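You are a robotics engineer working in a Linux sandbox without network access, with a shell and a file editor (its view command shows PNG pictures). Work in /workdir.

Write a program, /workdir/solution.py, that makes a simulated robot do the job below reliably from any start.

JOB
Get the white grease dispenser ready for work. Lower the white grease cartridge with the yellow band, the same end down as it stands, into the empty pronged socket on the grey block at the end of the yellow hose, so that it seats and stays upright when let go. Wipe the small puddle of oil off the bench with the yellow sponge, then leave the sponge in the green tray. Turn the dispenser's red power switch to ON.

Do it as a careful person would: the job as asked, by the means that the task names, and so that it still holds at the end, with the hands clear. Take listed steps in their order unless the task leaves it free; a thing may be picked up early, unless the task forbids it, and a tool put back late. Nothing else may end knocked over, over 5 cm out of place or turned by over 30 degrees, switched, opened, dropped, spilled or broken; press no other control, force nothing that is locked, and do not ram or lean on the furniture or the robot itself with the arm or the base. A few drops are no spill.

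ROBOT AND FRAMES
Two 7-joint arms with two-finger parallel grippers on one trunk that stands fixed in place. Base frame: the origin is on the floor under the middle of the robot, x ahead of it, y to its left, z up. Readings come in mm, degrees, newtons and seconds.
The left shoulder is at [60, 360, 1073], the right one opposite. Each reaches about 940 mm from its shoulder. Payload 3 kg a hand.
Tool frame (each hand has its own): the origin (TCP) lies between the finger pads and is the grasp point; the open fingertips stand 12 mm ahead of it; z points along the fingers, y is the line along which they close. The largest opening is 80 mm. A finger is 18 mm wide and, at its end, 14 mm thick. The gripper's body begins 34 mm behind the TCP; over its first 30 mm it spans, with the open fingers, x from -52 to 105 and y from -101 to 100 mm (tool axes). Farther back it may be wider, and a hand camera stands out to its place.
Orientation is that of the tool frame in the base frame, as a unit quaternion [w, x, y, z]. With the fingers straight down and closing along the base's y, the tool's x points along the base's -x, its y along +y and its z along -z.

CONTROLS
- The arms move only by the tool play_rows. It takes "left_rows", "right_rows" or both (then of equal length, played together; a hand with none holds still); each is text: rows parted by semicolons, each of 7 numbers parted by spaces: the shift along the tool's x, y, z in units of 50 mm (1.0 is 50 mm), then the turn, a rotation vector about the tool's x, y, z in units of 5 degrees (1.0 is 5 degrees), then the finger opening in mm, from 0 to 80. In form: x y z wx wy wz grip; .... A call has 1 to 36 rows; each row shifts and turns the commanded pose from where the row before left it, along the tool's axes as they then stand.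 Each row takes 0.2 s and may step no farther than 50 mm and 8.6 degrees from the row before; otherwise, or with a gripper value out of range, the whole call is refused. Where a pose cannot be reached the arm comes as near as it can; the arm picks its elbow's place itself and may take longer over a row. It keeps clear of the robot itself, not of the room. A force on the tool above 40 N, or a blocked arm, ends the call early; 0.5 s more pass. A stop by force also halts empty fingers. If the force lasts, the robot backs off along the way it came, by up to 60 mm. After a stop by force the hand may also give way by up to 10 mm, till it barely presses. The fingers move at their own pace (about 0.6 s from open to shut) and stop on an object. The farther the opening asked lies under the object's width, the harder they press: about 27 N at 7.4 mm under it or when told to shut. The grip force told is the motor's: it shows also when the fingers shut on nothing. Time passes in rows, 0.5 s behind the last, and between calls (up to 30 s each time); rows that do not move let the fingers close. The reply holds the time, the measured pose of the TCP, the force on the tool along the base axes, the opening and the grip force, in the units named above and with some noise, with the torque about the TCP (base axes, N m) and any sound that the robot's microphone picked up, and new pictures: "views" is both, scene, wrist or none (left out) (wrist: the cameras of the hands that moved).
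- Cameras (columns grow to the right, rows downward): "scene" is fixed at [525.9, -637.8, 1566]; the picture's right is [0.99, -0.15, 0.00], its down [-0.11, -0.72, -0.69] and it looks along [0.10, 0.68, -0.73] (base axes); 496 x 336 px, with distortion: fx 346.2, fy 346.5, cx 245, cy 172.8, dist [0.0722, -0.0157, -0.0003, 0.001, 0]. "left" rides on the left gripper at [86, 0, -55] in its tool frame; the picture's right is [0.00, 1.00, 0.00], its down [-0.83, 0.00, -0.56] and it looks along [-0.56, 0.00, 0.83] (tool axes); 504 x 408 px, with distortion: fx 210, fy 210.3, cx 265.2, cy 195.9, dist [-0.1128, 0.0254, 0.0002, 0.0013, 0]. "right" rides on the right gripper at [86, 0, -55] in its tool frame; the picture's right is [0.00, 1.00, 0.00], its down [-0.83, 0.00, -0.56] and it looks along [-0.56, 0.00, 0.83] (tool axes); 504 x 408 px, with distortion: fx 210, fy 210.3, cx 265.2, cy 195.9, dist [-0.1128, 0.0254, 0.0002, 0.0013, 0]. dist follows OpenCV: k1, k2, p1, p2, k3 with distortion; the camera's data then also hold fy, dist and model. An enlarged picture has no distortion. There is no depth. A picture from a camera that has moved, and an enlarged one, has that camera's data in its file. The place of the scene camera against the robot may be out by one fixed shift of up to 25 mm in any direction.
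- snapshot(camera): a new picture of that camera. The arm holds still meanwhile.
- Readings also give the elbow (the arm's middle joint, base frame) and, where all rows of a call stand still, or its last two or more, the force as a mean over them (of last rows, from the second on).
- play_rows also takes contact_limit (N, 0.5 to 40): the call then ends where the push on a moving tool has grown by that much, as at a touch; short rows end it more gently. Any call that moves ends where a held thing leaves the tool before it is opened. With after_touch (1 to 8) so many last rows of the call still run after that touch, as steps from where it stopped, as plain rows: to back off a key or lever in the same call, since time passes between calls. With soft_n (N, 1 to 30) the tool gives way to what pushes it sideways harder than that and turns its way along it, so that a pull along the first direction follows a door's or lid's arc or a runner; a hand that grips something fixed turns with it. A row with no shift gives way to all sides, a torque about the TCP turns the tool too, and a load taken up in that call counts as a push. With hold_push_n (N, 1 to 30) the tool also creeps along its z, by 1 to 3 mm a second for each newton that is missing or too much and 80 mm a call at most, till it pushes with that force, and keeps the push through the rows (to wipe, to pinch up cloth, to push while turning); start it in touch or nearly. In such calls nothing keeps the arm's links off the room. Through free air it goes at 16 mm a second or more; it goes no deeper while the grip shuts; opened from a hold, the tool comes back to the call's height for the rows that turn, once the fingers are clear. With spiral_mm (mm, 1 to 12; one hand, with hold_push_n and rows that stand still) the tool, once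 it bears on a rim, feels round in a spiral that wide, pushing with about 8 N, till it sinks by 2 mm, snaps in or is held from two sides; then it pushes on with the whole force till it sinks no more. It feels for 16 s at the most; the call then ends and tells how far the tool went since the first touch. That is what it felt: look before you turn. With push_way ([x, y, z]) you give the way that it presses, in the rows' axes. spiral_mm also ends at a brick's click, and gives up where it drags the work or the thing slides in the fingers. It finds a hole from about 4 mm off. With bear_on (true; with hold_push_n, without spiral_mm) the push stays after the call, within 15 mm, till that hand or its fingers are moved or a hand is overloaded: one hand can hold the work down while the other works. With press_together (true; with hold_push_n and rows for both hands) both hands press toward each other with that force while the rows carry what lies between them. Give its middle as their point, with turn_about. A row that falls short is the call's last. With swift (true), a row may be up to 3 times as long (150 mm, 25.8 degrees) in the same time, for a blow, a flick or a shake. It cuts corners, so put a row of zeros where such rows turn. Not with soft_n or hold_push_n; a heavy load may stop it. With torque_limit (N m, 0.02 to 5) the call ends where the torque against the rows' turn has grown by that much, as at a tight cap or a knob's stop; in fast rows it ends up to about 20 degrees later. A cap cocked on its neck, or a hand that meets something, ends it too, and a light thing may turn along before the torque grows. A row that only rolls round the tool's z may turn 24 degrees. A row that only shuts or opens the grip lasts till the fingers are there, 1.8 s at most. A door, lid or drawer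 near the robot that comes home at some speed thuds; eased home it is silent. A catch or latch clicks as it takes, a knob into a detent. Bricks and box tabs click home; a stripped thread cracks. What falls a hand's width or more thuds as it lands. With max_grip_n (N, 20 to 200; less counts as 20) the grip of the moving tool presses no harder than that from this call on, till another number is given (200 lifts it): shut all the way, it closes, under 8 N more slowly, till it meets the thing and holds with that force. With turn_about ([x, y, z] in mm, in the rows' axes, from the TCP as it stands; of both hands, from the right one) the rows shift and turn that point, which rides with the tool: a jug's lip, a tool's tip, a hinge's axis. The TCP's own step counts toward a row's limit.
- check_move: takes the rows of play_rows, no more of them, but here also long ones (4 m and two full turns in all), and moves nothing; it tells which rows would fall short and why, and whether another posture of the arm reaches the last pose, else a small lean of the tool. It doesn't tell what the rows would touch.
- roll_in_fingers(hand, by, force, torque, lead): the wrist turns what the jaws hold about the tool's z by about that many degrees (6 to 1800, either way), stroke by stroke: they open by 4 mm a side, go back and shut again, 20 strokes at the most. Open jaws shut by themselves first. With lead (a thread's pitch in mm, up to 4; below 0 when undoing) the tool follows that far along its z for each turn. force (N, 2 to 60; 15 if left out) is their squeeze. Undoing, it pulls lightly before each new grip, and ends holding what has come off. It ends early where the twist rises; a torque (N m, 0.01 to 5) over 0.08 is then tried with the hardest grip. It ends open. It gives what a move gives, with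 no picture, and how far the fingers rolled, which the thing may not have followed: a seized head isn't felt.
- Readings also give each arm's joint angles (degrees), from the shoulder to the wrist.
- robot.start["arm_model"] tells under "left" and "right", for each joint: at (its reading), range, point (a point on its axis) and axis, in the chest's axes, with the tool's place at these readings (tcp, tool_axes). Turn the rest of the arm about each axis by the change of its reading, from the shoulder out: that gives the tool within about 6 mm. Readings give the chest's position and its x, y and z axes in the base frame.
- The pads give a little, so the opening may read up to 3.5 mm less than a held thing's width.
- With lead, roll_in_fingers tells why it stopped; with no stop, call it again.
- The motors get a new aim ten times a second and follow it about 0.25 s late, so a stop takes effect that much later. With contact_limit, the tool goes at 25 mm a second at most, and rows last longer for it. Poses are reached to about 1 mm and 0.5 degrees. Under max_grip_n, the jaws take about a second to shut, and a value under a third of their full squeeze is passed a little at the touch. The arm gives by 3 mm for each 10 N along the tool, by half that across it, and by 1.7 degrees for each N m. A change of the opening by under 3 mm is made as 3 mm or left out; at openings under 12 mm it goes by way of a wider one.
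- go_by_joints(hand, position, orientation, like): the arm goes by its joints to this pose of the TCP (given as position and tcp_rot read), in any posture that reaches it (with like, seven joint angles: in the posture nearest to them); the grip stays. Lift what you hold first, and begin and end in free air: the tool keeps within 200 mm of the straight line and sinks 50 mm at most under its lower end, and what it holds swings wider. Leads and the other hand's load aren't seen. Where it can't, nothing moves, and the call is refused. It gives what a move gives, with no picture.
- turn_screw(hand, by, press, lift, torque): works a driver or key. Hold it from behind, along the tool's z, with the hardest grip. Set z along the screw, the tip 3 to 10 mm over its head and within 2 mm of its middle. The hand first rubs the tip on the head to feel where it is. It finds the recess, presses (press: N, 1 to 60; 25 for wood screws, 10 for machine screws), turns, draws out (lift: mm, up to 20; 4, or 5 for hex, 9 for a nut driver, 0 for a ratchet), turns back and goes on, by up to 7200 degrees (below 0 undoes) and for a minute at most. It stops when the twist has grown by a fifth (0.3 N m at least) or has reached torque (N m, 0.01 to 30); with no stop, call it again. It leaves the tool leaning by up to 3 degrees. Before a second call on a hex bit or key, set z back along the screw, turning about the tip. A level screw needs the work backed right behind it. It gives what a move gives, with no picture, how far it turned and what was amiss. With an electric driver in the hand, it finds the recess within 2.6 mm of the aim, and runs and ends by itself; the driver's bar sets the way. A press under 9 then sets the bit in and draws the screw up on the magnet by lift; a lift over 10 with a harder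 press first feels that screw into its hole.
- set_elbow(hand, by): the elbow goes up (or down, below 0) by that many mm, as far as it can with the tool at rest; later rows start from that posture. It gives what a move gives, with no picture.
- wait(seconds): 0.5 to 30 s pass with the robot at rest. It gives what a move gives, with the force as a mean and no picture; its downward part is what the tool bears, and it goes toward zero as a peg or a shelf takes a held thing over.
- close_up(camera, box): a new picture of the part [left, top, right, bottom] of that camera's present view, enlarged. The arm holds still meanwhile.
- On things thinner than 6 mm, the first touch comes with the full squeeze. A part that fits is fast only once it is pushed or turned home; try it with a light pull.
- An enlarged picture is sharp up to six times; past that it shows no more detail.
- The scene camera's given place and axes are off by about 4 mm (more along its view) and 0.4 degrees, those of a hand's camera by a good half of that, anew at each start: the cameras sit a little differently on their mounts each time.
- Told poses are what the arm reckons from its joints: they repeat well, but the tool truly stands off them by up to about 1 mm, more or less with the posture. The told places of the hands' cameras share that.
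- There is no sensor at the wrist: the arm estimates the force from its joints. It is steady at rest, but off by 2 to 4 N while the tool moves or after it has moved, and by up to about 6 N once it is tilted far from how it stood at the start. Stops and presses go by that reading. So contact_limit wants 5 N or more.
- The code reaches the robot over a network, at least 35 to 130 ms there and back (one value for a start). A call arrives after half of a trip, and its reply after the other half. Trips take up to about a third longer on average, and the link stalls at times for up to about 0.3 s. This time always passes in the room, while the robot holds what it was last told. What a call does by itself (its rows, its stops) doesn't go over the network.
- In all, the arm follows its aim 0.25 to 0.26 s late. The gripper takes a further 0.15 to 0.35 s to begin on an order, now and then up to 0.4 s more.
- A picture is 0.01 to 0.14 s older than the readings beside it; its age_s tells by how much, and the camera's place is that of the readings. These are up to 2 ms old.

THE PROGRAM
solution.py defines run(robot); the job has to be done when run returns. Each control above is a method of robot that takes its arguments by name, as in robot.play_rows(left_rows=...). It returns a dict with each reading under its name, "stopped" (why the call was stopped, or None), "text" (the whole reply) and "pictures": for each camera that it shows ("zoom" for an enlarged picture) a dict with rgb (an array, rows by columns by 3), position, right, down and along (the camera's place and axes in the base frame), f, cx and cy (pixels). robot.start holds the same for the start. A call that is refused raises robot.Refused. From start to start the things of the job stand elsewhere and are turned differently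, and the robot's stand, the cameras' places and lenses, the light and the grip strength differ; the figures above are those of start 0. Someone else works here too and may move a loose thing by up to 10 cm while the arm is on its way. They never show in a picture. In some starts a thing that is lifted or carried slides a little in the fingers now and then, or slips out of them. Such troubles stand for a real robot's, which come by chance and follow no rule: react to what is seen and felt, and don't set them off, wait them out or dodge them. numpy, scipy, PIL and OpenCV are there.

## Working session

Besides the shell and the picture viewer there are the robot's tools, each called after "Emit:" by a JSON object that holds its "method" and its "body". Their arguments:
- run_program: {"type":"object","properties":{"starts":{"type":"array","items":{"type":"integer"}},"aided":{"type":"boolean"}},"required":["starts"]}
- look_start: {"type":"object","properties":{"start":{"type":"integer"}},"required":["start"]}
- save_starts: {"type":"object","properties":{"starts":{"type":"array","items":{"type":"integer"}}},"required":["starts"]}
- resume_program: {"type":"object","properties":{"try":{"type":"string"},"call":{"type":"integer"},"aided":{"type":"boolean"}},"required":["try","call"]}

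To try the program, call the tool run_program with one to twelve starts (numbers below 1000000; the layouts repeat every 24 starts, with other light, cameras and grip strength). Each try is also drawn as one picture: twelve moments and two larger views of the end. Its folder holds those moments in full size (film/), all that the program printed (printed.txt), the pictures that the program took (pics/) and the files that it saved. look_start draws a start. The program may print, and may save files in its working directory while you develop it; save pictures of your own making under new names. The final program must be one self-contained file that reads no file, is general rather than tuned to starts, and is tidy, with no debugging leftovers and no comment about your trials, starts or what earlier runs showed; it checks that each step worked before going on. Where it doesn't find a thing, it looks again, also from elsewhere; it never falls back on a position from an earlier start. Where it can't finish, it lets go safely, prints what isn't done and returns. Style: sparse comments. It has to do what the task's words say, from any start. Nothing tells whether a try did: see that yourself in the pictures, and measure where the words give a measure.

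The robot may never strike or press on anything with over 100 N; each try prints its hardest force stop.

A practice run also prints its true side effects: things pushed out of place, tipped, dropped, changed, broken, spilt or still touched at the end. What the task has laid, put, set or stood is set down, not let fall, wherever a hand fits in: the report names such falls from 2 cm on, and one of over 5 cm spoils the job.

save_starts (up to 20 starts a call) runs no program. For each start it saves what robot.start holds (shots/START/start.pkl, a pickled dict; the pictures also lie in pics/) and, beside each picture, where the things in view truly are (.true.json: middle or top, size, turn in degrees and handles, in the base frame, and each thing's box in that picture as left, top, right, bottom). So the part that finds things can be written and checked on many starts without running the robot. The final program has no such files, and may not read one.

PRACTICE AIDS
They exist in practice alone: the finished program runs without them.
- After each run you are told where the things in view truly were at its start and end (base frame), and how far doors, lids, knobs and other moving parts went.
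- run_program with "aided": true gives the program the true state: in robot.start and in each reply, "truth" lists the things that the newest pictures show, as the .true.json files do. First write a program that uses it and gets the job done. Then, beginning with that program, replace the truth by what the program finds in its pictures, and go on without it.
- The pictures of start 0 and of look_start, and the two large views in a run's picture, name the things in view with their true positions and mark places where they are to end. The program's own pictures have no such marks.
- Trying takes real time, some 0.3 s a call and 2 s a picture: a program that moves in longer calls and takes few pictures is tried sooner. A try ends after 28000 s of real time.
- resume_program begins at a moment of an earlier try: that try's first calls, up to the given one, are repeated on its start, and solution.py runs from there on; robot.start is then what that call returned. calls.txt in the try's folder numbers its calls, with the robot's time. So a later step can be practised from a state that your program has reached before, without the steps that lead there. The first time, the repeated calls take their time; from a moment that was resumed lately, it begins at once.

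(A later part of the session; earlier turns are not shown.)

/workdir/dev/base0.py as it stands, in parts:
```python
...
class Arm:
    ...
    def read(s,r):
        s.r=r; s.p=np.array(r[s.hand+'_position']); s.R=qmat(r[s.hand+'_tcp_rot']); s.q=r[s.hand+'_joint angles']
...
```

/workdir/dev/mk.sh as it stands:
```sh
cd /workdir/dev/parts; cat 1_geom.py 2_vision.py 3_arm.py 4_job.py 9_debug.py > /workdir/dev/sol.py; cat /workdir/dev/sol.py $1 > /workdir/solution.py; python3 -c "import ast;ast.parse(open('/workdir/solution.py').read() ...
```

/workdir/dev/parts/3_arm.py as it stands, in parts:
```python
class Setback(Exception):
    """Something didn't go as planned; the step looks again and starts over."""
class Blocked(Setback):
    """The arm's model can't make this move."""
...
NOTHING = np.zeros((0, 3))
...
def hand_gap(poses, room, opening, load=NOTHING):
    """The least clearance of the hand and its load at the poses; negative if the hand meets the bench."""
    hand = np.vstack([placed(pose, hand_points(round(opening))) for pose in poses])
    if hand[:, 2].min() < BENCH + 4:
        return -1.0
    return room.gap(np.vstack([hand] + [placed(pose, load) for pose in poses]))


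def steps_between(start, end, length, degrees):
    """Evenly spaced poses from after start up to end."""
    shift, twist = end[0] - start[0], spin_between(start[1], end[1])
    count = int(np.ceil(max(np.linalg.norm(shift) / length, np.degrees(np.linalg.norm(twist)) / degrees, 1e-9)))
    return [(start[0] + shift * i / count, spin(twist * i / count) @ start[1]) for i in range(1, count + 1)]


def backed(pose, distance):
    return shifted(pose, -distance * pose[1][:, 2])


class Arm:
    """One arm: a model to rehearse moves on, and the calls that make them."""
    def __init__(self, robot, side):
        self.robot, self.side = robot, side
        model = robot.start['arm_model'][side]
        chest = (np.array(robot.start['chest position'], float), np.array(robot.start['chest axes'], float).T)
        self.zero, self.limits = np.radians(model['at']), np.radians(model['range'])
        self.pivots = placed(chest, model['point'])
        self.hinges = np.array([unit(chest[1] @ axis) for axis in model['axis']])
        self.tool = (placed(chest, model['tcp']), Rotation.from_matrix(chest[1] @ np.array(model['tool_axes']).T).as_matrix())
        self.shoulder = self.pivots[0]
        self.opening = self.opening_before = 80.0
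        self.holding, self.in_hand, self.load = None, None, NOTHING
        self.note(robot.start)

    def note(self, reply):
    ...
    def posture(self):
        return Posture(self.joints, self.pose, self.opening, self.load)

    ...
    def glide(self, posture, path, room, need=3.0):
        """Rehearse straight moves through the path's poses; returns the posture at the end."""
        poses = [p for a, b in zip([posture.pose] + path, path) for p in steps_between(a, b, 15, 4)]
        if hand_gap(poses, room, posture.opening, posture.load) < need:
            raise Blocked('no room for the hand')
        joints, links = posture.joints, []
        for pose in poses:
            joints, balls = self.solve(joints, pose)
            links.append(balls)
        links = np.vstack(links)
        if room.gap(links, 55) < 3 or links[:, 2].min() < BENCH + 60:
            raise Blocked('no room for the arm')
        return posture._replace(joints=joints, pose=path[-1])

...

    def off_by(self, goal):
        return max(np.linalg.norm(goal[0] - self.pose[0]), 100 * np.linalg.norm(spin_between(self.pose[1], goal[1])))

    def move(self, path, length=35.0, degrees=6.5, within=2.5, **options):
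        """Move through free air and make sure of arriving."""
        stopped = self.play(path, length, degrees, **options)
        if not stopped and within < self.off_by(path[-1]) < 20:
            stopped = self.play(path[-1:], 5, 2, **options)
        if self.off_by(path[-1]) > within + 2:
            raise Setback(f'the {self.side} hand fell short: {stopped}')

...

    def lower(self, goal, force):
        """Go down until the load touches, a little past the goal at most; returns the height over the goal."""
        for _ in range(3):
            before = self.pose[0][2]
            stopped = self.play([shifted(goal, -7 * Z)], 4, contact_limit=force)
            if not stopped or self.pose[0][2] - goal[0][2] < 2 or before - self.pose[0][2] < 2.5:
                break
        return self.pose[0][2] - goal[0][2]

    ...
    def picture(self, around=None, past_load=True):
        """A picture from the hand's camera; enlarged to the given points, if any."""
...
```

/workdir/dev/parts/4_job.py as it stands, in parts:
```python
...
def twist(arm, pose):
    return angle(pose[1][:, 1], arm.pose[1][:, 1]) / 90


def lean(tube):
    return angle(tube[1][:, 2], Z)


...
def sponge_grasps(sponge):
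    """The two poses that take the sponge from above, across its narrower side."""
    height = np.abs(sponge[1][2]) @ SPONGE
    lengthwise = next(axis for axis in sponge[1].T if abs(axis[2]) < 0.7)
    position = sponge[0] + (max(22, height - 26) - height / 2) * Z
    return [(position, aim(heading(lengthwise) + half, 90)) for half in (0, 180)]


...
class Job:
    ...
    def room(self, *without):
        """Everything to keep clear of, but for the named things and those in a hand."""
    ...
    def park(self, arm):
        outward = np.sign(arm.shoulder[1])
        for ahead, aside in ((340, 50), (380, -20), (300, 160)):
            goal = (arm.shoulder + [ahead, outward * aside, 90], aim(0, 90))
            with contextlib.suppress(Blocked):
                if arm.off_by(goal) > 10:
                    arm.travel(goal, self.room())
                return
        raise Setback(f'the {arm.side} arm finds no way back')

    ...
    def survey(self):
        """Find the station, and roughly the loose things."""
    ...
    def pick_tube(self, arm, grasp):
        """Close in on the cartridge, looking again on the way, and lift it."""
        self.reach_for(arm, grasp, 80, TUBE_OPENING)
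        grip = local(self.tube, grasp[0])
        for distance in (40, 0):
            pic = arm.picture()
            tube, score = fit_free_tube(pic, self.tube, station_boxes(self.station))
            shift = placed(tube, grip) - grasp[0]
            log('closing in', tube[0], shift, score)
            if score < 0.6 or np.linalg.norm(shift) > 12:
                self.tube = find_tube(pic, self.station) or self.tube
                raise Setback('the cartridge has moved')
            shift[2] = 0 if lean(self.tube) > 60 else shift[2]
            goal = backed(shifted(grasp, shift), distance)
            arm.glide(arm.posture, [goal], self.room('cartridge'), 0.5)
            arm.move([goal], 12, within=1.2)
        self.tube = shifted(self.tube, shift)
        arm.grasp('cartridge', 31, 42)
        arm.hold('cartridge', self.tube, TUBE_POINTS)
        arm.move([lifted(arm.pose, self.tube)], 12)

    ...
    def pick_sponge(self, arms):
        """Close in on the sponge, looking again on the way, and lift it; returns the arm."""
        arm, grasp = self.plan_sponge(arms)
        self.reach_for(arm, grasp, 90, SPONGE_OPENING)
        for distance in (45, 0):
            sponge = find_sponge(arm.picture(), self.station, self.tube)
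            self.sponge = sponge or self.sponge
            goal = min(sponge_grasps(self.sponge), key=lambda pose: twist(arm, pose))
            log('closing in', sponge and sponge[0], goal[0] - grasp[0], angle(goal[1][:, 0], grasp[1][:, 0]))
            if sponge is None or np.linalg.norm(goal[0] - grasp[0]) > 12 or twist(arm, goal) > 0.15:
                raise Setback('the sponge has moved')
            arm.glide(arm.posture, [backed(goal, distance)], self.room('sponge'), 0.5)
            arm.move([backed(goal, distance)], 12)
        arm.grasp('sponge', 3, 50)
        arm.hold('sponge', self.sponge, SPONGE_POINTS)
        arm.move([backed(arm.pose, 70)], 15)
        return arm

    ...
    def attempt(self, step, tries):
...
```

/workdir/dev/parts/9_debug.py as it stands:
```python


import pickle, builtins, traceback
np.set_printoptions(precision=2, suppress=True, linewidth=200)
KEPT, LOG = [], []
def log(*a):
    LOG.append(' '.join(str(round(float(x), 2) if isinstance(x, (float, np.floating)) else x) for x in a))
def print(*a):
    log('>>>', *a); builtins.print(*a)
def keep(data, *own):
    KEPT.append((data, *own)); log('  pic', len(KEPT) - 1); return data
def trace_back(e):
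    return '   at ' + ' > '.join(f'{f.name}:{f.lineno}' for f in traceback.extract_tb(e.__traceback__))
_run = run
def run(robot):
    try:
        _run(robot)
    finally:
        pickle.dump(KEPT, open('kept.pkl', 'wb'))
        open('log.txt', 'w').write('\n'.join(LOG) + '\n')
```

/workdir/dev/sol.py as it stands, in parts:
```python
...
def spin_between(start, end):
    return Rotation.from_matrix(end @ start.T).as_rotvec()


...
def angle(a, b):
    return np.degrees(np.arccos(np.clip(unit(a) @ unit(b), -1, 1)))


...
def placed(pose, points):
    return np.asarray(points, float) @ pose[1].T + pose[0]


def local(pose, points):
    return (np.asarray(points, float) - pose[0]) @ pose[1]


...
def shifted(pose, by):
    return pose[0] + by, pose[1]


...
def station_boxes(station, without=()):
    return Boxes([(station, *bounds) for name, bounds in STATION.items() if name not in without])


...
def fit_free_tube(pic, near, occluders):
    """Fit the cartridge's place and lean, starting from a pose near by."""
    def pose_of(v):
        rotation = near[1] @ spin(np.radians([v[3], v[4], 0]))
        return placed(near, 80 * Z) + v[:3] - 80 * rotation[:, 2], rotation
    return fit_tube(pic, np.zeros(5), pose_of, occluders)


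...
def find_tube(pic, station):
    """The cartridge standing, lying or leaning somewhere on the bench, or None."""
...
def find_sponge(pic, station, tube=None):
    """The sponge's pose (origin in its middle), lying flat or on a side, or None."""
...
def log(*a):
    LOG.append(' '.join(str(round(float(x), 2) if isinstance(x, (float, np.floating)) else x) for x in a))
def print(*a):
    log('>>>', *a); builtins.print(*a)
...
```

```bash
cd /workdir/dev; python3 - <<'E'
p='parts/4_job.py'; s=open(p).read()
old=s[s.index("        grip = local(self.tube, grasp[0])\n"):s.index("        arm.grasp('cartridge', 31, 42)")]
new="""        grip = local(self.tube, grasp[0])
        for distance, leeway in ((40, 17), (0, 8)):
            pic = arm.picture()
            tube, score = fit_free_tube(pic, self.tube, station_boxes(self.station))
            shift = placed(tube, grip) - grasp[0]
            log('closing in', tube[0], shift, score)
            if score < 0.6 or np.linalg.norm(shift) > leeway:
                self.tube = find_tube(pic, self.station) or self.tube
                raise Setback('the cartridge has moved')
            shift[2] = 0 if lean(self.tube) > 60 else shift[2]
            grasp, self.tube = shifted(grasp, shift), shifted(self.tube, shift)
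            arm.close_in(backed(grasp, distance), self.room('cartridge'), 1.2)
"""
s=s.replace(old,new)
old=s[s.index("        for distance in (45, 0):\n"):s.index("        arm.grasp('sponge', 3, 50)")]
new="""        for distance, leeway in ((45, 20), (0, 8)):
            sponge = find_sponge(arm.picture(), self.station, self.tube)
            self.sponge = sponge or self.sponge
            before, grasp = grasp, min(sponge_grasps(self.sponge), key=lambda pose: twist(arm, pose))
            log('closing in', sponge and sponge[0], grasp[0] - before[0], angle(before[1][:, 0], grasp[1][:, 0]))
            if sponge is None or np.linalg.norm(grasp[0] - before[0]) > leeway or twist(arm, grasp) > 0.15:
                raise Setback('the sponge has moved')
            arm.close_in(backed(grasp, distance), self.room('sponge'), 2.5)
"""
s=s.replace(old,new)
open(p,'w').write(s)
p='parts/3_arm.py'; s=open(p).read()
s=s.replace("""    def lower(self, goal, force):""","""    def close_in(self, goal, room, within):
        if hand_gap(steps_between(self.pose, goal, 10, 4), room, self.opening) < 0.5:
            raise Blocked('no room for the hand')
        self.move([goal], 12, within=within)

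    def lower(self, goal, force):""")
s=s.replace("""    def off_by(self, goal):
        return max(np.linalg.norm(goal[0] - self.pose[0]), 100 * np.linalg.norm(spin_between(self.pose[1], goal[1])))

""","")
s=s.replace("""def backed(pose, distance):""","""def apart(a, b):
    \"\"\"The distance between two poses, with a turn counted at a radius of 100 mm.\"\"\"
    return max(np.linalg.norm(a[0] - b[0]), 100 * np.linalg.norm(spin_between(a[1], b[1])))


def backed(pose, distance):""")
s=s.replace("self.off_by(path[-1])","apart(self.pose, path[-1])")
s=s.replace("""            raise Setback(f'the {self.side} hand fell short: {stopped}')""","""            self.missed.append(path[-1])
            raise Setback(f'the {self.side} hand fell short: {stopped}')""")
s=s.replace("""        self.holding, self.in_hand, self.load = None, None, NOTHING
        self.note""","""        self.holding, self.in_hand, self.load = None, None, NOTHING
        self.missed = []
        self.note""")
s=s.replace("""        joints, links = posture.joints, []
""","""        if sum(any(apart(pose, missed) < 10 for pose in poses) for missed in self.missed) > 1:
            raise Blocked('the arm keeps falling short there')
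        joints, links = posture.joints, []
""")
open(p,'w').write(s)
p='parts/4_job.py'; s=open(p).read()
s=s.replace("arm.off_by(goal)","apart(arm.pose, goal)")
open(p,'w').write(s)
E
grep -n off_by parts/*.py
cat > parts/xd.py <<'E'

_send = Arm.send
TEST = {'left': None}
def send(self, rows, **options):
    if TEST['left'] is None:
        rng = np.random.default_rng(int(self.robot.start['pictures']['scene']['rgb'].astype(int).sum()))
        TEST['left'], TEST['at'] = 1, rng.uniform(0.15, 1.0)
    rows = [list(r) for r in rows]
    travel = sum(np.linalg.norm(r[:3]) for r in rows) * 50
    if TEST['left'] and self.holding == 'cartridge' and not options and self.pose[0][2] > 990 and travel > 60:
        TEST['left'] -= 1
        k = max(int(len(rows) * TEST['at']) - 2, 0)
        rows = rows[:k] + [r[:6] + [46] for r in rows[k:k + 3]]
        _send(self, rows)
        print('TEST DROP', round(TEST['at'], 2), local(JOB[0].station, self.pose[0]).round())
        return _send(self, [[0] * 7])
    return _send(self, rows, **options)
Arm.send = send
JOB = []
def work(self):
    JOB.append(self)
    self.survey(); ok = self.attempt(self.seat_cartridge, 7); self.attempt(self.withdraw, 3); print('seated', ok)
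Job.work = work
E
sh mk.sh xd.py
```

```text
(no output)
```

Emit:
{"method": "run_program", "body": {"starts": [120,121,122,123,124,125,126,127]}}

```text
start 120: the program ran to its end; ended at 104 s after 67 calls; force stops 0; side effects: none; picture: runs/016_start120/film.png
truly, at the start (base frame, mm): grease cartridge middle [803.0, 225.0, 882.0], turned -93.0 degrees; cartridge socket top [890.0, 115.0, 860.0], turned -90.0 degrees; sponge middle [670.0, 230.0, 835.0]; parts tray middle [660.0, -268.0, 845.0], turned 49.0 degrees; grease dispenser power switch middle [795.0, -206.0, 905.0], turned to 0.0 degrees (shut 0.0, open 90.0); grease dispenser dose button middle [801.0, -294.0, 905.0], slid to -0.0 (shut 0.0, open 2.0); grease dispenser grease nozzle middle [890.0, -30.0, 1025.0], slid to -0.0 (shut 0.0, open 77.0); solder pot power switch middle [795.0, 520.0, 905.0], turned to 0.0 degrees (shut 0.0, open 90.0); coil bench right drawer middle [709.0, -170.0, 721.0], slid to 0.0 (shut 0.0, open 336.0)
truly, at the end (base frame, mm): grease cartridge middle [890.0, 116.0, 922.0], turned 98.0 degrees; cartridge socket top [890.0, 115.0, 860.0], turned -90.0 degrees; sponge middle [670.0, 230.0, 835.0]; parts tray middle [660.0, -268.0, 845.0], turned 49.0 degrees; grease dispenser power switch middle [795.0, -206.0, 905.0], turned to 0.0 degrees (shut 0.0, open 90.0)
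truly, parts that move: grease dispenser power switch turns from 0 (shut) to 90 (open) degrees: 0 at the start, 0 to 0 on the way, 0 at the end; grease dispenser dose button slides from 0 (shut) to 2 (open) mm: -0 at the start, -0 to -0 on the way, -0 at the end; grease dispenser grease nozzle slides from 0 (shut) to 77 (open) mm: -0 at the start, -0 to -0 on the way, -0 at the end; solder pot power switch turns from 0 (shut) to 90 (open) degrees: 0 at the start, 0 to 0 on the way, 0 at the end; coil bench right drawer slides from 0 (shut) to 336 (open) mm: 0 at the start, 0 to 0 on the way, 0 at the end
TEST DROP 0.6 [ -24.   33. 1020.]
seat_cartridge: the cartridge slipped out of the fingers
seated True

start 121: the program ran to its end; ended at 178 s after 119 calls; force stops 0; side effects: none; picture: runs/016_start121/film.png
truly, at the start (base frame, mm): grease cartridge middle [367.0, 921.0, 882.0], turned -28.0 degrees; cartridge socket top [548.0, 711.0, 860.0], turned -45.0 degrees; sponge middle [311.0, 637.0, 835.0]; parts tray middle [648.0, 295.0, 845.0], turned 163.0 degrees; grease dispenser power switch middle [708.0, 417.0, 905.0], turned to 0.0 degrees (shut 0.0, open 90.0); solder pot power switch middle [194.0, 930.0, 905.0], turned to 0.0 degrees (shut 0.0, open 90.0); crimped cable lead middle [-69.0, 1016.0, 827.0], turned -45.0 degrees
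truly, at the end (base frame, mm): grease cartridge middle [547.0, 712.0, 922.0], turned 136.0 degrees; cartridge socket top [548.0, 711.0, 860.0], turned -45.0 degrees; sponge middle [311.0, 637.0, 835.0]; parts tray middle [648.0, 295.0, 845.0], turned 163.0 degrees; grease dispenser power switch middle [708.0, 417.0, 905.0], turned to 0.0 degrees (shut 0.0, open 90.0); grease dispenser grease nozzle middle [651.0, 608.0, 1025.0], slid to -0.0 (shut 0.0, open 77.0)
truly, parts that move: grease dispenser power switch turns from 0 (shut) to 90 (open) degrees: 0 at the start, 0 to 0 on the way, 0 at the end; solder pot power switch turns from 0 (shut) to 90 (open) degrees: 0 at the start, 0 to 0 on the way, 0 at the end; grease dispenser grease nozzle slides from 0 (shut) to 77 (open) mm: -0 at the start, -0 to -0 on the way, -0 at the end; coil bench right drawer slides from 0 (shut) to 336 (open) mm: 0 at the start, 0 to 0 on the way, 0 at the end; grease dispenser dose button slides from 0 (shut) to 2 (open) mm: -0 at the start, -0 to -0 on the way, -0 at the end
TEST DROP 0.46 [  11.  145. 1021.]
seat_cartridge: the cartridge slipped out of the fingers
seat_cartridge: no free way
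seat_cartridge: no free way
seated True

start 122: the program ran to its end; ended at 143 s after 101 calls; force stops 0; side effects: none; picture: runs/016_start122/film.png
truly, at the start (base frame, mm): grease cartridge middle [824.0, 311.0, 882.0], turned 130.0 degrees; cartridge socket top [940.0, 65.0, 860.0], turned -90.0 degrees; sponge middle [720.0, 180.0, 835.0]; parts tray middle [731.0, -214.0, 845.0], turned 59.0 degrees; grease dispenser power switch middle [845.0, -256.0, 905.0], turned to 0.0 degrees (shut 0.0, open 90.0); grease dispenser dose button middle [851.0, -344.0, 905.0], slid to -0.0 (shut 0.0, open 2.0); grease dispenser grease nozzle middle [940.0, -80.0, 1025.0], slid to -0.0 (shut 0.0, open 77.0)
truly, at the end (base frame, mm): grease cartridge middle [939.0, 65.0, 923.0], turned -144.0 degrees; cartridge socket top [940.0, 65.0, 860.0], turned -90.0 degrees; sponge middle [720.0, 180.0, 835.0]; parts tray middle [731.0, -214.0, 845.0], turned 59.0 degrees; grease dispenser power switch middle [845.0, -256.0, 905.0], turned to 0.0 degrees (shut 0.0, open 90.0)
truly, parts that move: grease dispenser power switch turns from 0 (shut) to 90 (open) degrees: 0 at the start, 0 to 0 on the way, 0 at the end; grease dispenser dose button slides from 0 (shut) to 2 (open) mm: -0 at the start, -0 to -0 on the way, -0 at the end; grease dispenser grease nozzle slides from 0 (shut) to 77 (open) mm: -0 at the start, -0 to -0 on the way, -0 at the end; solder pot power switch turns from 0 (shut) to 90 (open) degrees: 0 at the start, 0 to 0 on the way, 0 at the end; coil bench right drawer slides from 0 (shut) to 336 (open) mm: 0 at the start, 0 to 0 on the way, 0 at the end
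TEST DROP 0.22 [ -91.  190. 1020.]
seat_cartridge: the cartridge slipped out of the fingers
seated True

start 123: the program ran to its end; ended at 65 s after 47 calls; force stops 0; side effects: none; picture: runs/016_start123/film.png
truly, at the start (base frame, mm): grease cartridge middle [735.0, 197.0, 882.0], turned -66.0 degrees; cartridge socket top [890.0, 15.0, 860.0], turned -90.0 degrees; sponge middle [670.0, 130.0, 835.0]; parts tray middle [662.0, -381.0, 845.0], turned 71.0 degrees; grease dispenser power switch middle [795.0, -306.0, 905.0], turned to 0.0 degrees (shut 0.0, open 90.0); grease dispenser dose button middle [801.0, -394.0, 905.0], slid to -0.0 (shut 0.0, open 2.0); grease dispenser grease nozzle middle [890.0, -130.0, 1025.0], slid to -0.0 (shut 0.0, open 77.0); coil bench right drawer middle [709.0, -270.0, 721.0], slid to 0.0 (shut 0.0, open 336.0); solder pot power switch middle [795.0, 420.0, 905.0], turned to 0.0 degrees (shut 0.0, open 90.0)
truly, at the end (base frame, mm): grease cartridge middle [888.0, 16.0, 923.0], turned -87.0 degrees; cartridge socket top [890.0, 15.0, 860.0], turned -90.0 degrees; sponge middle [670.0, 130.0, 835.0]; parts tray middle [662.0, -381.0, 845.0], turned 71.0 degrees; grease dispenser power switch middle [795.0, -306.0, 905.0], turned to 0.0 degrees (shut 0.0, open 90.0)
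truly, parts that move: grease dispenser power switch turns from 0 (shut) to 90 (open) degrees: 0 at the start, 0 to 0 on the way, 0 at the end; grease dispenser dose button slides from 0 (shut) to 2 (open) mm: -0 at the start, -0 to -0 on the way, -0 at the end; grease dispenser grease nozzle slides from 0 (shut) to 77 (open) mm: -0 at the start, -0 to -0 on the way, -0 at the end; coil bench right drawer slides from 0 (shut) to 336 (open) mm: 0 at the start, 0 to 0 on the way, 0 at the end; solder pot power switch turns from 0 (shut) to 90 (open) degrees: 0 at the start, 0 to 0 on the way, 0 at the end
seat_cartridge: the left hand fell short: stopped in row 6 (left hand): the held thing left the tool; the commanded pose is now the measured one
TEST DROP 0.74 [-155.  183. 1070.]
seated True

start 124: the program ran to its end; ended at 64 s after 48 calls; force stops 0; side effects: none; picture: runs/016_start124/film.png
truly, at the start (base frame, mm): grease cartridge middle [842.0, 345.0, 882.0], turned 125.0 degrees; cartridge socket top [890.0, 115.0, 860.0], turned -90.0 degrees; sponge middle [670.0, 230.0, 835.0]; parts tray middle [668.0, -250.0, 845.0], turned 87.0 degrees; grease dispenser power switch middle [795.0, -206.0, 905.0], turned to 0.0 degrees (shut 0.0, open 90.0); grease dispenser dose button middle [801.0, -294.0, 905.0], slid to -0.0 (shut 0.0, open 2.0); crimped cable lead middle [670.0, 767.0, 827.0], turned -90.0 degrees; grease dispenser grease nozzle middle [890.0, -30.0, 1025.0], slid to -0.0 (shut 0.0, open 77.0)
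truly, at the end (base frame, mm): grease cartridge middle [889.0, 116.0, 922.0], turned 48.0 degrees; cartridge socket top [890.0, 115.0, 860.0], turned -90.0 degrees; sponge middle [670.0, 230.0, 835.0]; parts tray middle [668.0, -250.0, 845.0], turned 87.0 degrees; grease dispenser power switch middle [795.0, -206.0, 905.0], turned to 0.0 degrees (shut 0.0, open 90.0)
truly, parts that move: grease dispenser power switch turns from 0 (shut) to 90 (open) degrees: 0 at the start, 0 to 0 on the way, 0 at the end; grease dispenser dose button slides from 0 (shut) to 2 (open) mm: -0 at the start, -0 to -0 on the way, -0 at the end; grease dispenser grease nozzle slides from 0 (shut) to 77 (open) mm: -0 at the start, -0 to -0 on the way, -0 at the end; solder pot power switch turns from 0 (shut) to 90 (open) degrees: 0 at the start, 0 to 0 on the way, 0 at the end; coil bench right drawer slides from 0 (shut) to 336 (open) mm: 0 at the start, 0 to 0 on the way, 0 at the end
seat_cartridge: the left hand fell short: stopped in row 7 (left hand): the held thing left the tool; the commanded pose is now the measured one
TEST DROP 0.5 [ -47.  229. 1049.]
seated True

start 125: the program ran to its end; ended at 236 s after 146 calls; force stops 0; side effects: flux sponge was laid on the spill, not wiped over it; picture: runs/016_start125/film.png
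truly, at the start (base frame, mm): grease cartridge middle [905.0, 273.0, 882.0], turned -135.0 degrees; cartridge socket top [890.0, 65.0, 860.0], turned -90.0 degrees; sponge middle [670.0, 180.0, 835.0]; parts tray middle [692.0, -271.0, 845.0], turned -178.0 degrees; grease dispenser power switch middle [795.0, -256.0, 905.0], turned to 0.0 degrees (shut 0.0, open 90.0); grease dispenser dose button middle [801.0, -344.0, 905.0], slid to -0.0 (shut 0.0, open 2.0)
truly, at the end (base frame, mm): grease cartridge middle [891.0, 65.0, 922.0], turned -35.0 degrees; cartridge socket top [890.0, 65.0, 860.0], turned -90.0 degrees; sponge middle [667.0, 181.0, 835.0]; parts tray middle [692.0, -271.0, 845.0], turned -178.0 degrees; grease dispenser power switch middle [795.0, -256.0, 905.0], turned to 0.0 degrees (shut 0.0, open 90.0)
truly, parts that move: grease dispenser power switch turns from 0 (shut) to 90 (open) degrees: 0 at the start, 0 to 0 on the way, 0 at the end; grease dispenser dose button slides from 0 (shut) to 2 (open) mm: -0 at the start, -0 to -0 on the way, -0 at the end; solder pot power switch turns from 0 (shut) to 90 (open) degrees: 0 at the start, 0 to 0 on the way, 0 at the end; grease dispenser grease nozzle slides from 0 (shut) to 77 (open) mm: -0 at the start, -0 to -0 on the way, -0 at the end; coil bench right drawer slides from 0 (shut) to 336 (open) mm: 0 at the start, 0 to 0 on the way, 0 at the end
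TEST DROP 0.74 [   4.   48. 1020.]
seat_cartridge: the cartridge slipped out of the fingers
seat_cartridge: the cartridge does not go down
seated True

start 126: the program ran to its end; ended at 62 s after 46 calls; force stops 0; side effects: none; picture: runs/016_start126/film.png
truly, at the start (base frame, mm): grease cartridge middle [773.0, 266.0, 882.0], turned 91.0 degrees; cartridge socket top [890.0, 15.0, 860.0], turned -90.0 degrees; sponge middle [670.0, 130.0, 835.0]; parts tray middle [635.0, -239.0, 845.0], turned -94.0 degrees; grease dispenser power switch middle [795.0, -306.0, 905.0], turned to 0.0 degrees (shut 0.0, open 90.0); solder pot power switch middle [795.0, 420.0, 905.0], turned to 0.0 degrees (shut 0.0, open 90.0); grease dispenser dose button middle [801.0, -394.0, 905.0], slid to -0.0 (shut 0.0, open 2.0); grease dispenser grease nozzle middle [890.0, -130.0, 1025.0], slid to -0.0 (shut 0.0, open 77.0)
truly, at the end (base frame, mm): grease cartridge middle [888.0, 16.0, 922.0], turned 58.0 degrees; cartridge socket top [890.0, 15.0, 860.0], turned -90.0 degrees; sponge middle [670.0, 130.0, 835.0]; parts tray middle [635.0, -239.0, 845.0], turned -94.0 degrees; grease dispenser power switch middle [795.0, -306.0, 905.0], turned to 0.0 degrees (shut 0.0, open 90.0)
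truly, parts that move: grease dispenser power switch turns from 0 (shut) to 90 (open) degrees: 0 at the start, 0 to 0 on the way, 0 at the end; solder pot power switch turns from 0 (shut) to 90 (open) degrees: 0 at the start, 0 to 0 on the way, 0 at the end; grease dispenser dose button slides from 0 (shut) to 2 (open) mm: -0 at the start, -0 to -0 on the way, -0 at the end; grease dispenser grease nozzle slides from 0 (shut) to 77 (open) mm: -0 at the start, -0 to -0 on the way, -0 at the end; coil bench right drawer slides from 0 (shut) to 336 (open) mm: 0 at the start, 0 to 0 on the way, 0 at the end
TEST DROP 0.29 [ -89.  194. 1070.]
seat_cartridge: the cartridge slipped out of the fingers
seated True

start 127: the program ran to its end; ended at 63 s after 47 calls; force stops 0; side effects: none; picture: runs/016_start127/film.png
truly, at the start (base frame, mm): grease cartridge middle [713.0, 316.0, 882.0], turned -22.0 degrees; cartridge socket top [890.0, 115.0, 860.0], turned -90.0 degrees; sponge middle [670.0, 230.0, 835.0]; parts tray middle [658.0, -61.0, 845.0], turned 23.0 degrees; grease dispenser power switch middle [795.0, -206.0, 905.0], turned to 0.0 degrees (shut 0.0, open 90.0); grease dispenser dose button middle [801.0, -294.0, 905.0], slid to -0.0 (shut 0.0, open 2.0); grease dispenser grease nozzle middle [890.0, -30.0, 1025.0], slid to -0.0 (shut 0.0, open 77.0)
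truly, at the end (base frame, mm): grease cartridge middle [887.0, 114.0, 923.0], turned -41.0 degrees; cartridge socket top [890.0, 115.0, 860.0], turned -90.0 degrees; sponge middle [670.0, 230.0, 835.0]; parts tray middle [658.0, -61.0, 845.0], turned 23.0 degrees; grease dispenser power switch middle [795.0, -206.0, 905.0], turned to 0.0 degrees (shut 0.0, open 90.0)
truly, parts that move: grease dispenser power switch turns from 0 (shut) to 90 (open) degrees: 0 at the start, 0 to 0 on the way, 0 at the end; grease dispenser dose button slides from 0 (shut) to 2 (open) mm: -0 at the start, -0 to -0 on the way, -0 at the end; grease dispenser grease nozzle slides from 0 (shut) to 77 (open) mm: -0 at the start, -0 to -0 on the way, -0 at the end; solder pot power switch turns from 0 (shut) to 90 (open) degrees: 0 at the start, 0 to 0 on the way, 0 at the end; coil bench right drawer slides from 0 (shut) to 336 (open) mm: 0 at the start, 0 to 0 on the way, 0 at the end
TEST DROP 0.31 [-117.  135. 1020.]
seat_cartridge: the cartridge slipped out of the fingers
seated True
```

```bash
cd /workdir; grep -B4 -A12 'fell short' runs/016_start123/log.txt | cut -c1-230; echo ======; sed -n '/TEST DROP/,$p' runs/016_start125/log.txt | grep -v '  pic' | cut -c1-150
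```

```text
left play 4 {} at [732.5 196.3 926.7] err [-0.51 -1.13  0.36] w 60.0 F [-1.3, 1.6, 0.5] t 15.8  
left play 1 {} at [732.9 198.6 926.3] err [-0.11  1.17 -0.04] w 60.0 F [-0.1, 2.4, -1.4] t 16.8  
left fingers 0 35.8
left play 8 {} at [733.2 197.8 991.6] err [  0.3   -0.4  -28.56] w 5.1 F [0.4, 1.4, -0.1] t 20.2 stopped in row 6 (left hand): the held thing left the tool; the commanded pose is now the  
>>> seat_cartridge: the left hand fell short: stopped in row 6 (left hand): the held thing left the tool; the commanded pose is now the measured one
   at attempt:1584 > seat_cartridge:1280 > pick_tube:1241 > move:900
  pic 8
in hand [45.29  0.82 53.44] grip [49.75  0.08 50.13] [-0.04  0.01  1.  ] 0.9
>>> TEST DROP 0.74 [-155.  183. 1070.]
left play 10 {} at [ 732.9  198.3 1070.4] err [ -0.3    0.5  -19.67] w 0.0 F [0.9, 1.5, 1.4] t 24.5  
left fingers 60.0 60.0
left play 6 {'contact_limit': 10} at [ 695.5  205.2 1102.2] err [ 0.15 -0.06 -0.48] w 60.0 F [0.4, 2.0, -1.5] t 29.6  
left play 6 {} at [ 638.   220.4 1078.7] err [-0.29  0.09  1.03] w 60.0 F [-0.6, 1.4, 1.1] t 31.4  
  pic 9
in socket [  0.   0. 860.] [0. 0. 1.] 0.0
found cartridge [735.13 197.82 820.  ] [-152.46  182.32  820.  ] 0.0 [0. 0. 1.]
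plan left grasp [ 0.75 -0.13 -0.64] x [-0.63  0.11 -0.77] drop [ 0.66 -0.38 -0.64] to [888.6   16.35 860.  ] [0. 0. 1.]
======
>>> TEST DROP 0.74 [   4.   48. 1020.]
left play 13 {} at [ 894.4  114.4 1019.5] err [ 2.93 48.05  0.28] w 0.0 F [-1.1, 0.9, -0.4] t 24.0  
>>> seat_cartridge: the cartridge slipped out of the fingers
   at attempt:1584 > seat_cartridge:1281 > put_tube:1256 > travel:903 > move:895 > play:883 > check_hold:891
left fingers 60.0 60.1
left play 6 {'contact_limit': 10} at [ 863.2  123.7 1056.9] err [-0.42  0.12 -0.92] w 60.1 F [0.4, 0.1, 0.8] t 29.0  
left play 5 {} at [ 807.1  282.3 1081. ] err [-0.81 -1.58  1.64] w 60.1 F [-1.2, -0.8, 2.1] t 30.7  
left play 5 {} at [ 674.9  243.2 1050. ] err [-0.01  1.09 -0.58] w 60.1 F [1.6, -0.1, 2.7] t 32.9  
in socket [  0.   0. 860.] [0. 0. 1.] 0.0
found cartridge [806.44 250.01 838.25] [-83.61 183.78 838.25] -142.52 [-0.79 -0.61  0.  ]
plan left grasp [-0. -0. -1.] x [ 0.79  0.61 -0.  ] drop [ 0.  0. -1.] to [760.57 186.94 838.25] [0.16 0.99 0.  ]
left fingers 60.0 60.1
left play 21 {} at [751.3 207.5 922.7] err [0.41 0.08 0.45] w 60.1 F [-0.5, -0.9, 2.8] t 39.5  
closing in [806.26 248.1  838.62] [-0.26 -1.78  0.58] 1.0
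left play 4 {} at [750.6 205.5 881.7] err [-0.03 -0.14 -0.55] w 60.1 F [2.6, -1.3, 2.9] t 41.3  
closing in [805.86 247.6  838.51] [-0.46 -0.41  0.59] 1.0
left play 4 {} at [750.6 205.3 842.3] err [0.44 0.07 0.05] w 60.1 F [0.4, -1.0, 1.4] t 43.0  
left fingers 0 35.1
left play 8 {} at [749.9 205.8 937. ] err [-0.9  0.6  0.6] w 35.1 F [0.4, -3.0, -1.4] t 46.9  
in hand [ 0.12  1.62 -0.31] grip [-35.38   1.15   3.3 ] [-0.79 -0.61  0.  ] 0.78
left play 61 {} at [ 703.6  242.1 1036.8] err [-69.23 -13.38 100.56] w 35.1 F [0.0, -2.1, 0.9] t 55.1  
left play 61 {} at [773.6 254.5 937. ] err [ 0.77 -0.98  0.76] w 35.1 F [-0.7, -1.7, 0.6] t 60.8  
in hand [ 1.46 -0.03  0.26] grip [-33.92   1.12   3.38] [0.16 0.99 0.01] 0.84
left play 7 {} at [772.8 256.5 887.2] err [-0.24 -0.43 -0.28] w 35.1 F [1.2, -2.0, -0.5] t 63.1  
left play 13 {'contact_limit': 6} at [773.5 256.7 842.5] err [ 0.46 -0.23  7.02] w 35.1 F [2.2, -0.3, 3.4] t 66.3 stopped in row 13 (left hand): touch
in hand [-0.37  0.   -0.86] grip [-34.29   1.12   2.92] [0.16 0.99 0.01] 0.83
foot [0.23 0.19 0.77]
left fingers 60.0 60.1
left play 8 {} at [772.1 256.8 913.2] err [-0.8   0.38  0.7 ] w 60.1 F [0.3, -1.8, 0.7] t 71.0  
seated None
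left play 15 {} at [ 672.9  248.9 1050.4] err [ 1.09  0.12 -0.18] w 60.1 F [3.3, -0.8, 0.3] t 74.7  
in socket [  0.   0. 860.] [0. 0. 1.] 0.0
found cartridge [762.87 187.88 838.25] [-127.25  121.71  838.25] 80.29 [0.17 0.99 0.  ]
plan left grasp [ 0.  0. -1.] x [0.17 0.99 0.  ] drop [ 0.77 -0.64  0.  ] to [770.05 246.18 820.  ] [0. 0. 1.]
left fingers 60.0 60.1
left play 14 {} at [778.2 281.2 922.8] err [-0.7  -0.32  0.55] w 60.1 F [-0.1, -0.9, 1.9] t 80.3  
closing in [762.67 185.7  837.63] [-0.88 -2.11  0.14] 1.0
left play 4 {} at [778.5 278.9 881.8] err [ 0.48 -0.51 -0.45] w 60.1 F [1.6, -2.3, 3.1] t 81.9  
closing in [762.25 185.16 838.09] [-0.35 -0.53  0.21] 1.0
left play 4 {} at [777.5 278.7 842.2] err [-0.17 -0.19 -0.05] w 60.1 F [0.7, -1.8, 1.3] t 83.6  
left fingers 0 35.1
left play 8 {} at [776.3 279.  937. ] err [-1.   0.2  1.1] w 35.1 F [0.5, -1.5, -1.6] t 87.5  
in hand [-1.74  0.56  2.31] grip [8.38 1.   4.49] [0.17 0.99 0.01] 0.75
left play 66 {} at [ 710.   269.5 1082.6] err [-55.99  19.43  71.99] w 35.1 F [1.1, -2.6, 0.4] t 95.7  
left play 66 {} at [ 766.3  249.7 1009. ] err [ 0.31 -0.37 -1.61] w 35.1 F [3.4, 3.2, 1.1] t 102.3  
in hand [8.35 0.38 1.18] grip [16.58  1.37  0.91] [-0.05  0.03  1.  ] 0.97
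left play 7 {} at [769.2 248.7 954.1] err [-0.25  0.35  0.6 ] w 35.1 F [0.3, 1.0, 0.6] t 104.6  
left play 14 {'contact_limit': 6} at [769.2 248.1 915.5] err [-0.25 -0.25 14.  ] w 35.1 F [1.5, 5.0, 2.2] t 107.6 stopped in row 12 (left hand): touch
left play 4 {'contact_limit': 6} at [769.1 248.1 915.5] err [-0.35 -0.25 14.  ] w 35.1 F [1.8, 4.8, 2.5] t 108.7 stopped in row 2 (left hand): touch a
in hand [1.18 0.6  0.23] grip [17.72  1.97  0.49] [-0.  0.  1.] 0.97
foot [-0.74 -0.71  8.17]
left play 9 {} at [ 768.   248.2 1000.6] err [-1.1   0.1  -0.78] w 35.1 F [4.8, 3.2, -1.6] t 111.6  
in hand [-2.14 -0.32 -0.45] grip [15.67  1.65  1.56] [ 0.01 -0.01  1.  ] 0.99
left play 6 {} at [770.  251.3 954.7] err [ 0.73 -0.07  0.29] w 35.1 F [3.4, 2.2, 0.9] t 113.6  
left play 14 {'contact_limit': 6} at [769.8 251.5 915.2] err [ 0.53  0.13 12.79] w 35.1 F [3.8, 2.1, 0.7] t 116.9 stopped in row 13 (left hand): touch
left play 4 {'contact_limit': 6} at [769.8 251.6 915.2] err [ 0.53  0.23 12.79] w 35.1 F [4.7, 2.4, 0.6] t 118.0 stopped in row 2 (left hand): touch a
in hand [1.99 0.25 0.04] grip [17.58  1.91  0.09] [-0.02  0.01  1.  ] 0.97
foot [1.06 2.2  7.79]
left play 9 {} at [ 769.6  252.  1001. ] err [-0.2  0.4 -0.8] w 35.1 F [0.6, 1.9, -2.0] t 120.7  
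in hand [-5.02  0.24 -0.28] grip [12.69  2.15  2.47] [ 0. -0.  1.] 1.0
left play 6 {} at [769.3 247.3 958. ] err [0.17 0.14 0.61] w 35.1 F [3.7, 3.6, 0.7] t 122.7  
left play 14 {'contact_limit': 6} at [769.8 247.  915.1] err [ 0.67 -0.16  9.71] w 35.1 F [5.3, 2.9, 0.0] t 126.1 stopped in row 14 (left hand): touch
left play 3 {'contact_limit': 6} at [769.4 246.9 915.1] err [ 0.27 -0.26  9.71] w 35.1 F [6.0, 3.0, 0.6] t 127.3 stopped in row 3 (left hand): touch a
in hand [ 4.72 -0.2   0.08] grip [17.3   1.95  0.16] [-0.02  0.01  1.  ] 0.97
foot [ 0.73 -2.77  7.42]
left play 9 {} at [ 769.   246.8 1002.1] err [-0.4  -0.1  -0.01] w 35.1 F [3.3, 2.9, -1.0] t 129.9  
in hand [-7.84  0.18 -0.2 ] grip [9.63 2.13 4.31] [ 0.01 -0.01  1.  ] 1.0
left play 6 {} at [766.3 248.9 960.2] err [-0.01  0.12 -0.15] w 35.1 F [3.7, 3.5, 0.7] t 132.0  
left play 13 {'contact_limit': 6} at [766.8 248.8 914.7] err [0.49 0.02 6.35] w 35.1 F [1.7, 2.9, 1.3] t 135.3 stopped in row 13 (left hand): touch as
in hand [ 7.62 -0.12  0.41] grip [17.09  2.01  0.56] [-0.05  0.03  1.  ] 0.97
foot [ 1.09 -2.71  6.98]
left play 9 {} at [ 765.7  249.3 1002.9] err [-1.1  0.5  0.1] w 35.1 F [2.9, 1.8, -2.0] t 137.9  
in hand [-5.88  0.13 -0.34] grip [11.37  2.14  3.78] [-0.02  0.01  1.  ] 1.0
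left play 6 {} at [766.1 248.8 957.7] err [-0.2  0.  -0.9] w 35.1 F [1.3, 3.3, 3.4] t 140.0  
left play 1 {} at [766.1 248.5 958.8] err [-0.2 -0.3  0.2] w 35.1 F [2.0, 3.6, 3.0] t 140.8  
left play 14 {'contact_limit': 6} at [767.1 248.5 914.5] err [ 0.8 -0.3  7.9] w 35.1 F [2.6, 1.4, 2.7] t 144.4 stopped in row 14 (left hand): touch as
in hand [ 6.07 -0.47  0.01] grip [17.31  1.66  0.59] [-0.05  0.03  1.  ] 0.97
foot [ 1.43 -2.62  6.98]
left play 9 {} at [ 766.3  248.3 1002.2] err [-0.8  -0.2  -0.36] w 35.1 F [4.3, 1.8, -1.3] t 147.0  
in hand [-0.78  0.34 -0.16] grip [16.57  2.    1.12] [-0.04  0.03  1.  ] 0.98
left play 7 {} at [769.9 246.1 953.5] err [ 0.11 -0.27  0.01] w 35.1 F [3.5, 2.2, 0.1] t 149.3  
left play 14 {'contact_limit': 6} at [770.7 246.2 915.2] err [ 0.91 -0.17 13.71] w 35.1 F [2.9, 2.0, 1.8] t 152.4 stopped in row 12 (left hand): touch
left play 4 {'contact_limit': 6} at [770.4 246.2 915.2] err [ 0.61 -0.17 13.71] w 35.1 F [4.0, 2.0, 2.0] t 153.5 stopped in row 3 (left hand): touch a
in hand [ 0.82 -0.06 -0.23] grip [17.38  1.95  0.82] [-0.  0.  1.] 0.97
foot [ 0.62 -2.6   7.53]
left play 9 {} at [ 769.7  246.4 1001.2] err [-0.7   0.2  -0.51] w 35.1 F [3.4, 3.9, -1.8] t 156.2  
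in hand [-12.09   0.22  -1.37] grip [5.4  2.17 6.4 ] [ 0.05 -0.04  1.  ] 1.0
left play 5 {} at [771.7 251.1 964.9] err [0.36 0.64 0.32] w 35.1 F [2.6, 1.4, 0.8] t 158.0  
left play 14 {'contact_limit': 6} at [771.4 250.  914.3] err [ 0.06 -0.46  1.72] w 35.1 F [2.7, 2.9, 4.5] t 161.9 stopped in row 14 (left hand): touch
in hand [12.34 -0.19  1.32] grip [17.61  1.97  0.46] [-0.04  0.03  1.  ] 0.97
foot [ 4.9  -1.19  7.06]
left play 9 {} at [ 771.1  250.1 1002.9] err [-0.3   0.1   0.71] w 35.1 F [3.0, 2.3, -0.9] t 164.6  
in hand [-0.69  0.15 -0.11] grip [16.95  2.13  0.84] [-0.04  0.03  1.  ] 0.97
left play 7 {} at [774.7 249.2 952.9] err [ 0.62  0.41 -0.2 ] w 35.1 F [2.6, 4.0, 1.7] t 166.8  
left play 13 {'contact_limit': 6} at [774.6 248.3 915.2] err [ 0.52 -0.49 14.1 ] w 35.1 F [2.7, 2.2, 0.2] t 169.8 stopped in row 12 (left hand): touch
left play 4 {'contact_limit': 6} at [774.3 248.4 915.2] err [ 0.22 -0.39 14.1 ] w 35.1 F [3.1, 1.2, 0.4] t 171.0 stopped in row 3 (left hand): touch a
in hand [ 0.49 -0.39 -0.08] grip [17.43  1.74  0.7 ] [-0.  0.  1.] 0.97
foot [ 4.58 -0.13  7.6 ]
left play 9 {} at [ 774.6  248.  1001.2] err [ 0.3  -0.4  -0.45] w 35.1 F [3.8, 3.1, -3.0] t 173.6  
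>>> seat_cartridge: the cartridge does not go down
   at attempt:1584 > seat_cartridge:1281 > put_tube:1273
in hand [-1.92  0.29 -0.81] grip [15.58  2.03  1.27] [ 0.02 -0.    1.  ] 1.0
left play 2 {} at [ 774.4  248.  1021.6] err [-0.2  0.   0.4] w 35.1 F [3.4, 2.2, -1.1] t 174.9  
in hand [ 1.7  -0.11  0.26] grip [17.25  1.92  0.88] [0.01 0.   1.  ] 0.97
left play 2 {} at [ 771.1  218.  1001.1] err [ 0.26 -0.6  -0.69] w 35.1 F [4.8, 3.9, -0.7] t 176.2  
in hand [-1.61  0.23 -0.36] grip [15.67  2.14  1.26] [ 0.02 -0.    1.  ] 0.98
left play 6 {} at [771.1 219.4 954.2] err [-0.18  0.85 -0.18] w 35.1 F [2.1, 2.7, 0.4] t 178.2  
left play 13 {'contact_limit': 6} at [771.  219.5 915.5] err [-0.28  0.95 13.12] w 35.1 F [4.6, 1.3, 1.9] t 181.2 stopped in row 12 (left hand): touch
left play 4 {'contact_limit': 6} at [771.3 219.4 915.5] err [ 0.02  0.85 13.12] w 35.1 F [5.2, 1.4, 2.3] t 182.3 stopped in row 3 (left hand): touch a
in hand [ 1.11 -0.   -0.11] grip [16.78  2.14  1.13] [ 0.01 -0.    1.  ] 0.98
foot [0.06 0.86 7.24]
left play 9 {} at [ 771.5  218.9 1002. ] err [ 0.2 -0.5 -0.5] w 35.1 F [3.8, 5.4, -3.1] t 185.0  
in hand [-1.46 -0.02 -0.78] grip [15.35  2.12  1.67] [ 0.02 -0.01  1.  ] 1.0
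left play 6 {} at [770.2 221.5 955.1] err [ 0.35 -0.02  0.43] w 35.1 F [4.0, 2.8, -0.2] t 187.0  
left play 1 {} at [769.4 221.  954.7] err [-0.45 -0.52  0.03] w 35.1 F [4.2, 3.1, -0.4] t 187.8  
left play 14 {'contact_limit': 6} at [770.  221.4 914.8] err [ 0.15 -0.12 12.13] w 35.1 F [2.7, 4.1, 2.4] t 191.0 stopped in row 13 (left hand): touch
left play 4 {'contact_limit': 6} at [769.9 221.4 914.8] err [ 0.05 -0.12 12.13] w 35.1 F [3.0, 4.0, 2.6] t 192.1 stopped in row 3 (left hand): touch a
in hand [-0.66 -0.11  0.33] grip [14.7   2.01  2.3 ] [-0.  0.  1.] 1.0
foot [0.77 1.85 4.47]
left fingers 60.0 60.1
left play 8 {} at [716.6 267.2 916.6] err [-0.45  0.13  0.38] w 60.1 F [4.1, 2.5, 1.0] t 196.4  
left play 6 {'contact_limit': 10} at [678.6 298.9 917.7] err [ 0.23 -0.5  -0.1 ] w 60.1 F [3.7, 3.7, 1.1] t 199.0  
left play 26 {} at [ 675.2  236.9 1077.6] err [0.61 1.39 0.27] w 60.1 F [0.2, 1.7, 2.5] t 204.9  
in socket [  0.   0. 860.] [0. 0. 1.] 0.0
found cartridge [770.76 221.25 820.  ] [-119.32  155.07  820.  ] 0.0 [0. 0. 1.]
plan left grasp [ 0.63 -0.11 -0.77] x [-0.75  0.13 -0.64] drop [ 0.56 -0.32 -0.77] to [890.26  66.32 860.  ] [0. 0. 1.]
left play 8 {} at [848.3  88.9 980.3] err [-1.49 -0.79 -0.81] w 60.1 F [0.4, -0.5, 1.0] t 207.7  
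socket [891.    66.12   3.19] 0.39
left fingers 60.0 60.1
left play 6 {} at [720.5 231.  987.4] err [0.38 0.82 0.12] w 60.1 F [1.6, 1.1, 0.7] t 210.7  
closing in [769.68 221.31 821.36] [-0.04 -0.38  1.35] 1.0
left play 4 {} at [745.8 225.1 958.3] err [ 0.4  -0.24  0.31] w 60.1 F [-0.3, 2.1, 1.7] t 212.3  
closing in [769.05 221.44 821.89] [-0.96  0.03  0.53] 1.0
left play 4 {} at [770.  221.5 927.8] err [ 0.24  0.59 -0.08] w 60.1 F [1.8, 1.2, 3.2] t 214.0  
left fingers 0 36.3
left play 8 {} at [ 769.5  220.7 1020. ] err [-0.7  -0.3   0.38] w 36.3 F [2.2, -0.3, 0.5] t 217.9  
in hand [ 0.76  0.35 -0.66] grip [0.88 0.18 0.04] [ 0.01 -0.    1.  ] 1.0
left play 9 {} at [ 892.5   64.4 1020.8] err [ 0.34 -0.94  1.21] w 36.3 F [-0.4, 1.3, 1.2] t 220.6  
in hand [0.93 0.58 0.77] grip [1.86 0.77 0.76] [ 0.01 -0.01  1.  ] 0.92
left play 1 {} at [ 892.4   65.5 1013.4] err [ 0.33  0.77 -1.56] w 36.3 F [0.1, 1.1, 2.2] t 221.7  
left play 1 {} at [ 891.7   64.6 1016. ] err [-0.37 -0.13  1.04] w 36.3 F [0.9, 1.6, 1.3] t 222.5  
left play 14 {'contact_limit': 6} at [892.3  64.6 967.3] err [ 0.23 -0.13  4.34] w 35.9 F [0.4, 2.4, 6.4] t 225.9  
in hand [-1.09 -0.24 -0.82] grip [0.44 0.53 0.22] [ 0.01 -0.01  1.  ] 1.0
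foot [ 0.52 -0.35 -1.33]
left fingers 60.0 60.1
left play 7 {} at [ 853.3   87.6 1015.9] err [ 0.09  0.91 -5.09] w 60.1 F [1.5, 1.3, -0.6] t 230.9  
left play 2 {} at [ 853.3   86.1 1021.6] err [ 0.09 -0.59  0.61] w 60.1 F [1.9, 1.1, 1.6] t 231.9  
in socket [  1.68  -0.2  860.73] [ 0.02 -0.01  1.  ] 1.0
seated [ 1.39 -0.12 -2.45]
left play 17 {} at [ 399.5  410.  1163.1] err [-0.16  0.08  0.  ] w 60.1 F [1.0, -2.3, 1.3] t 236.2  
>>> seated True
```

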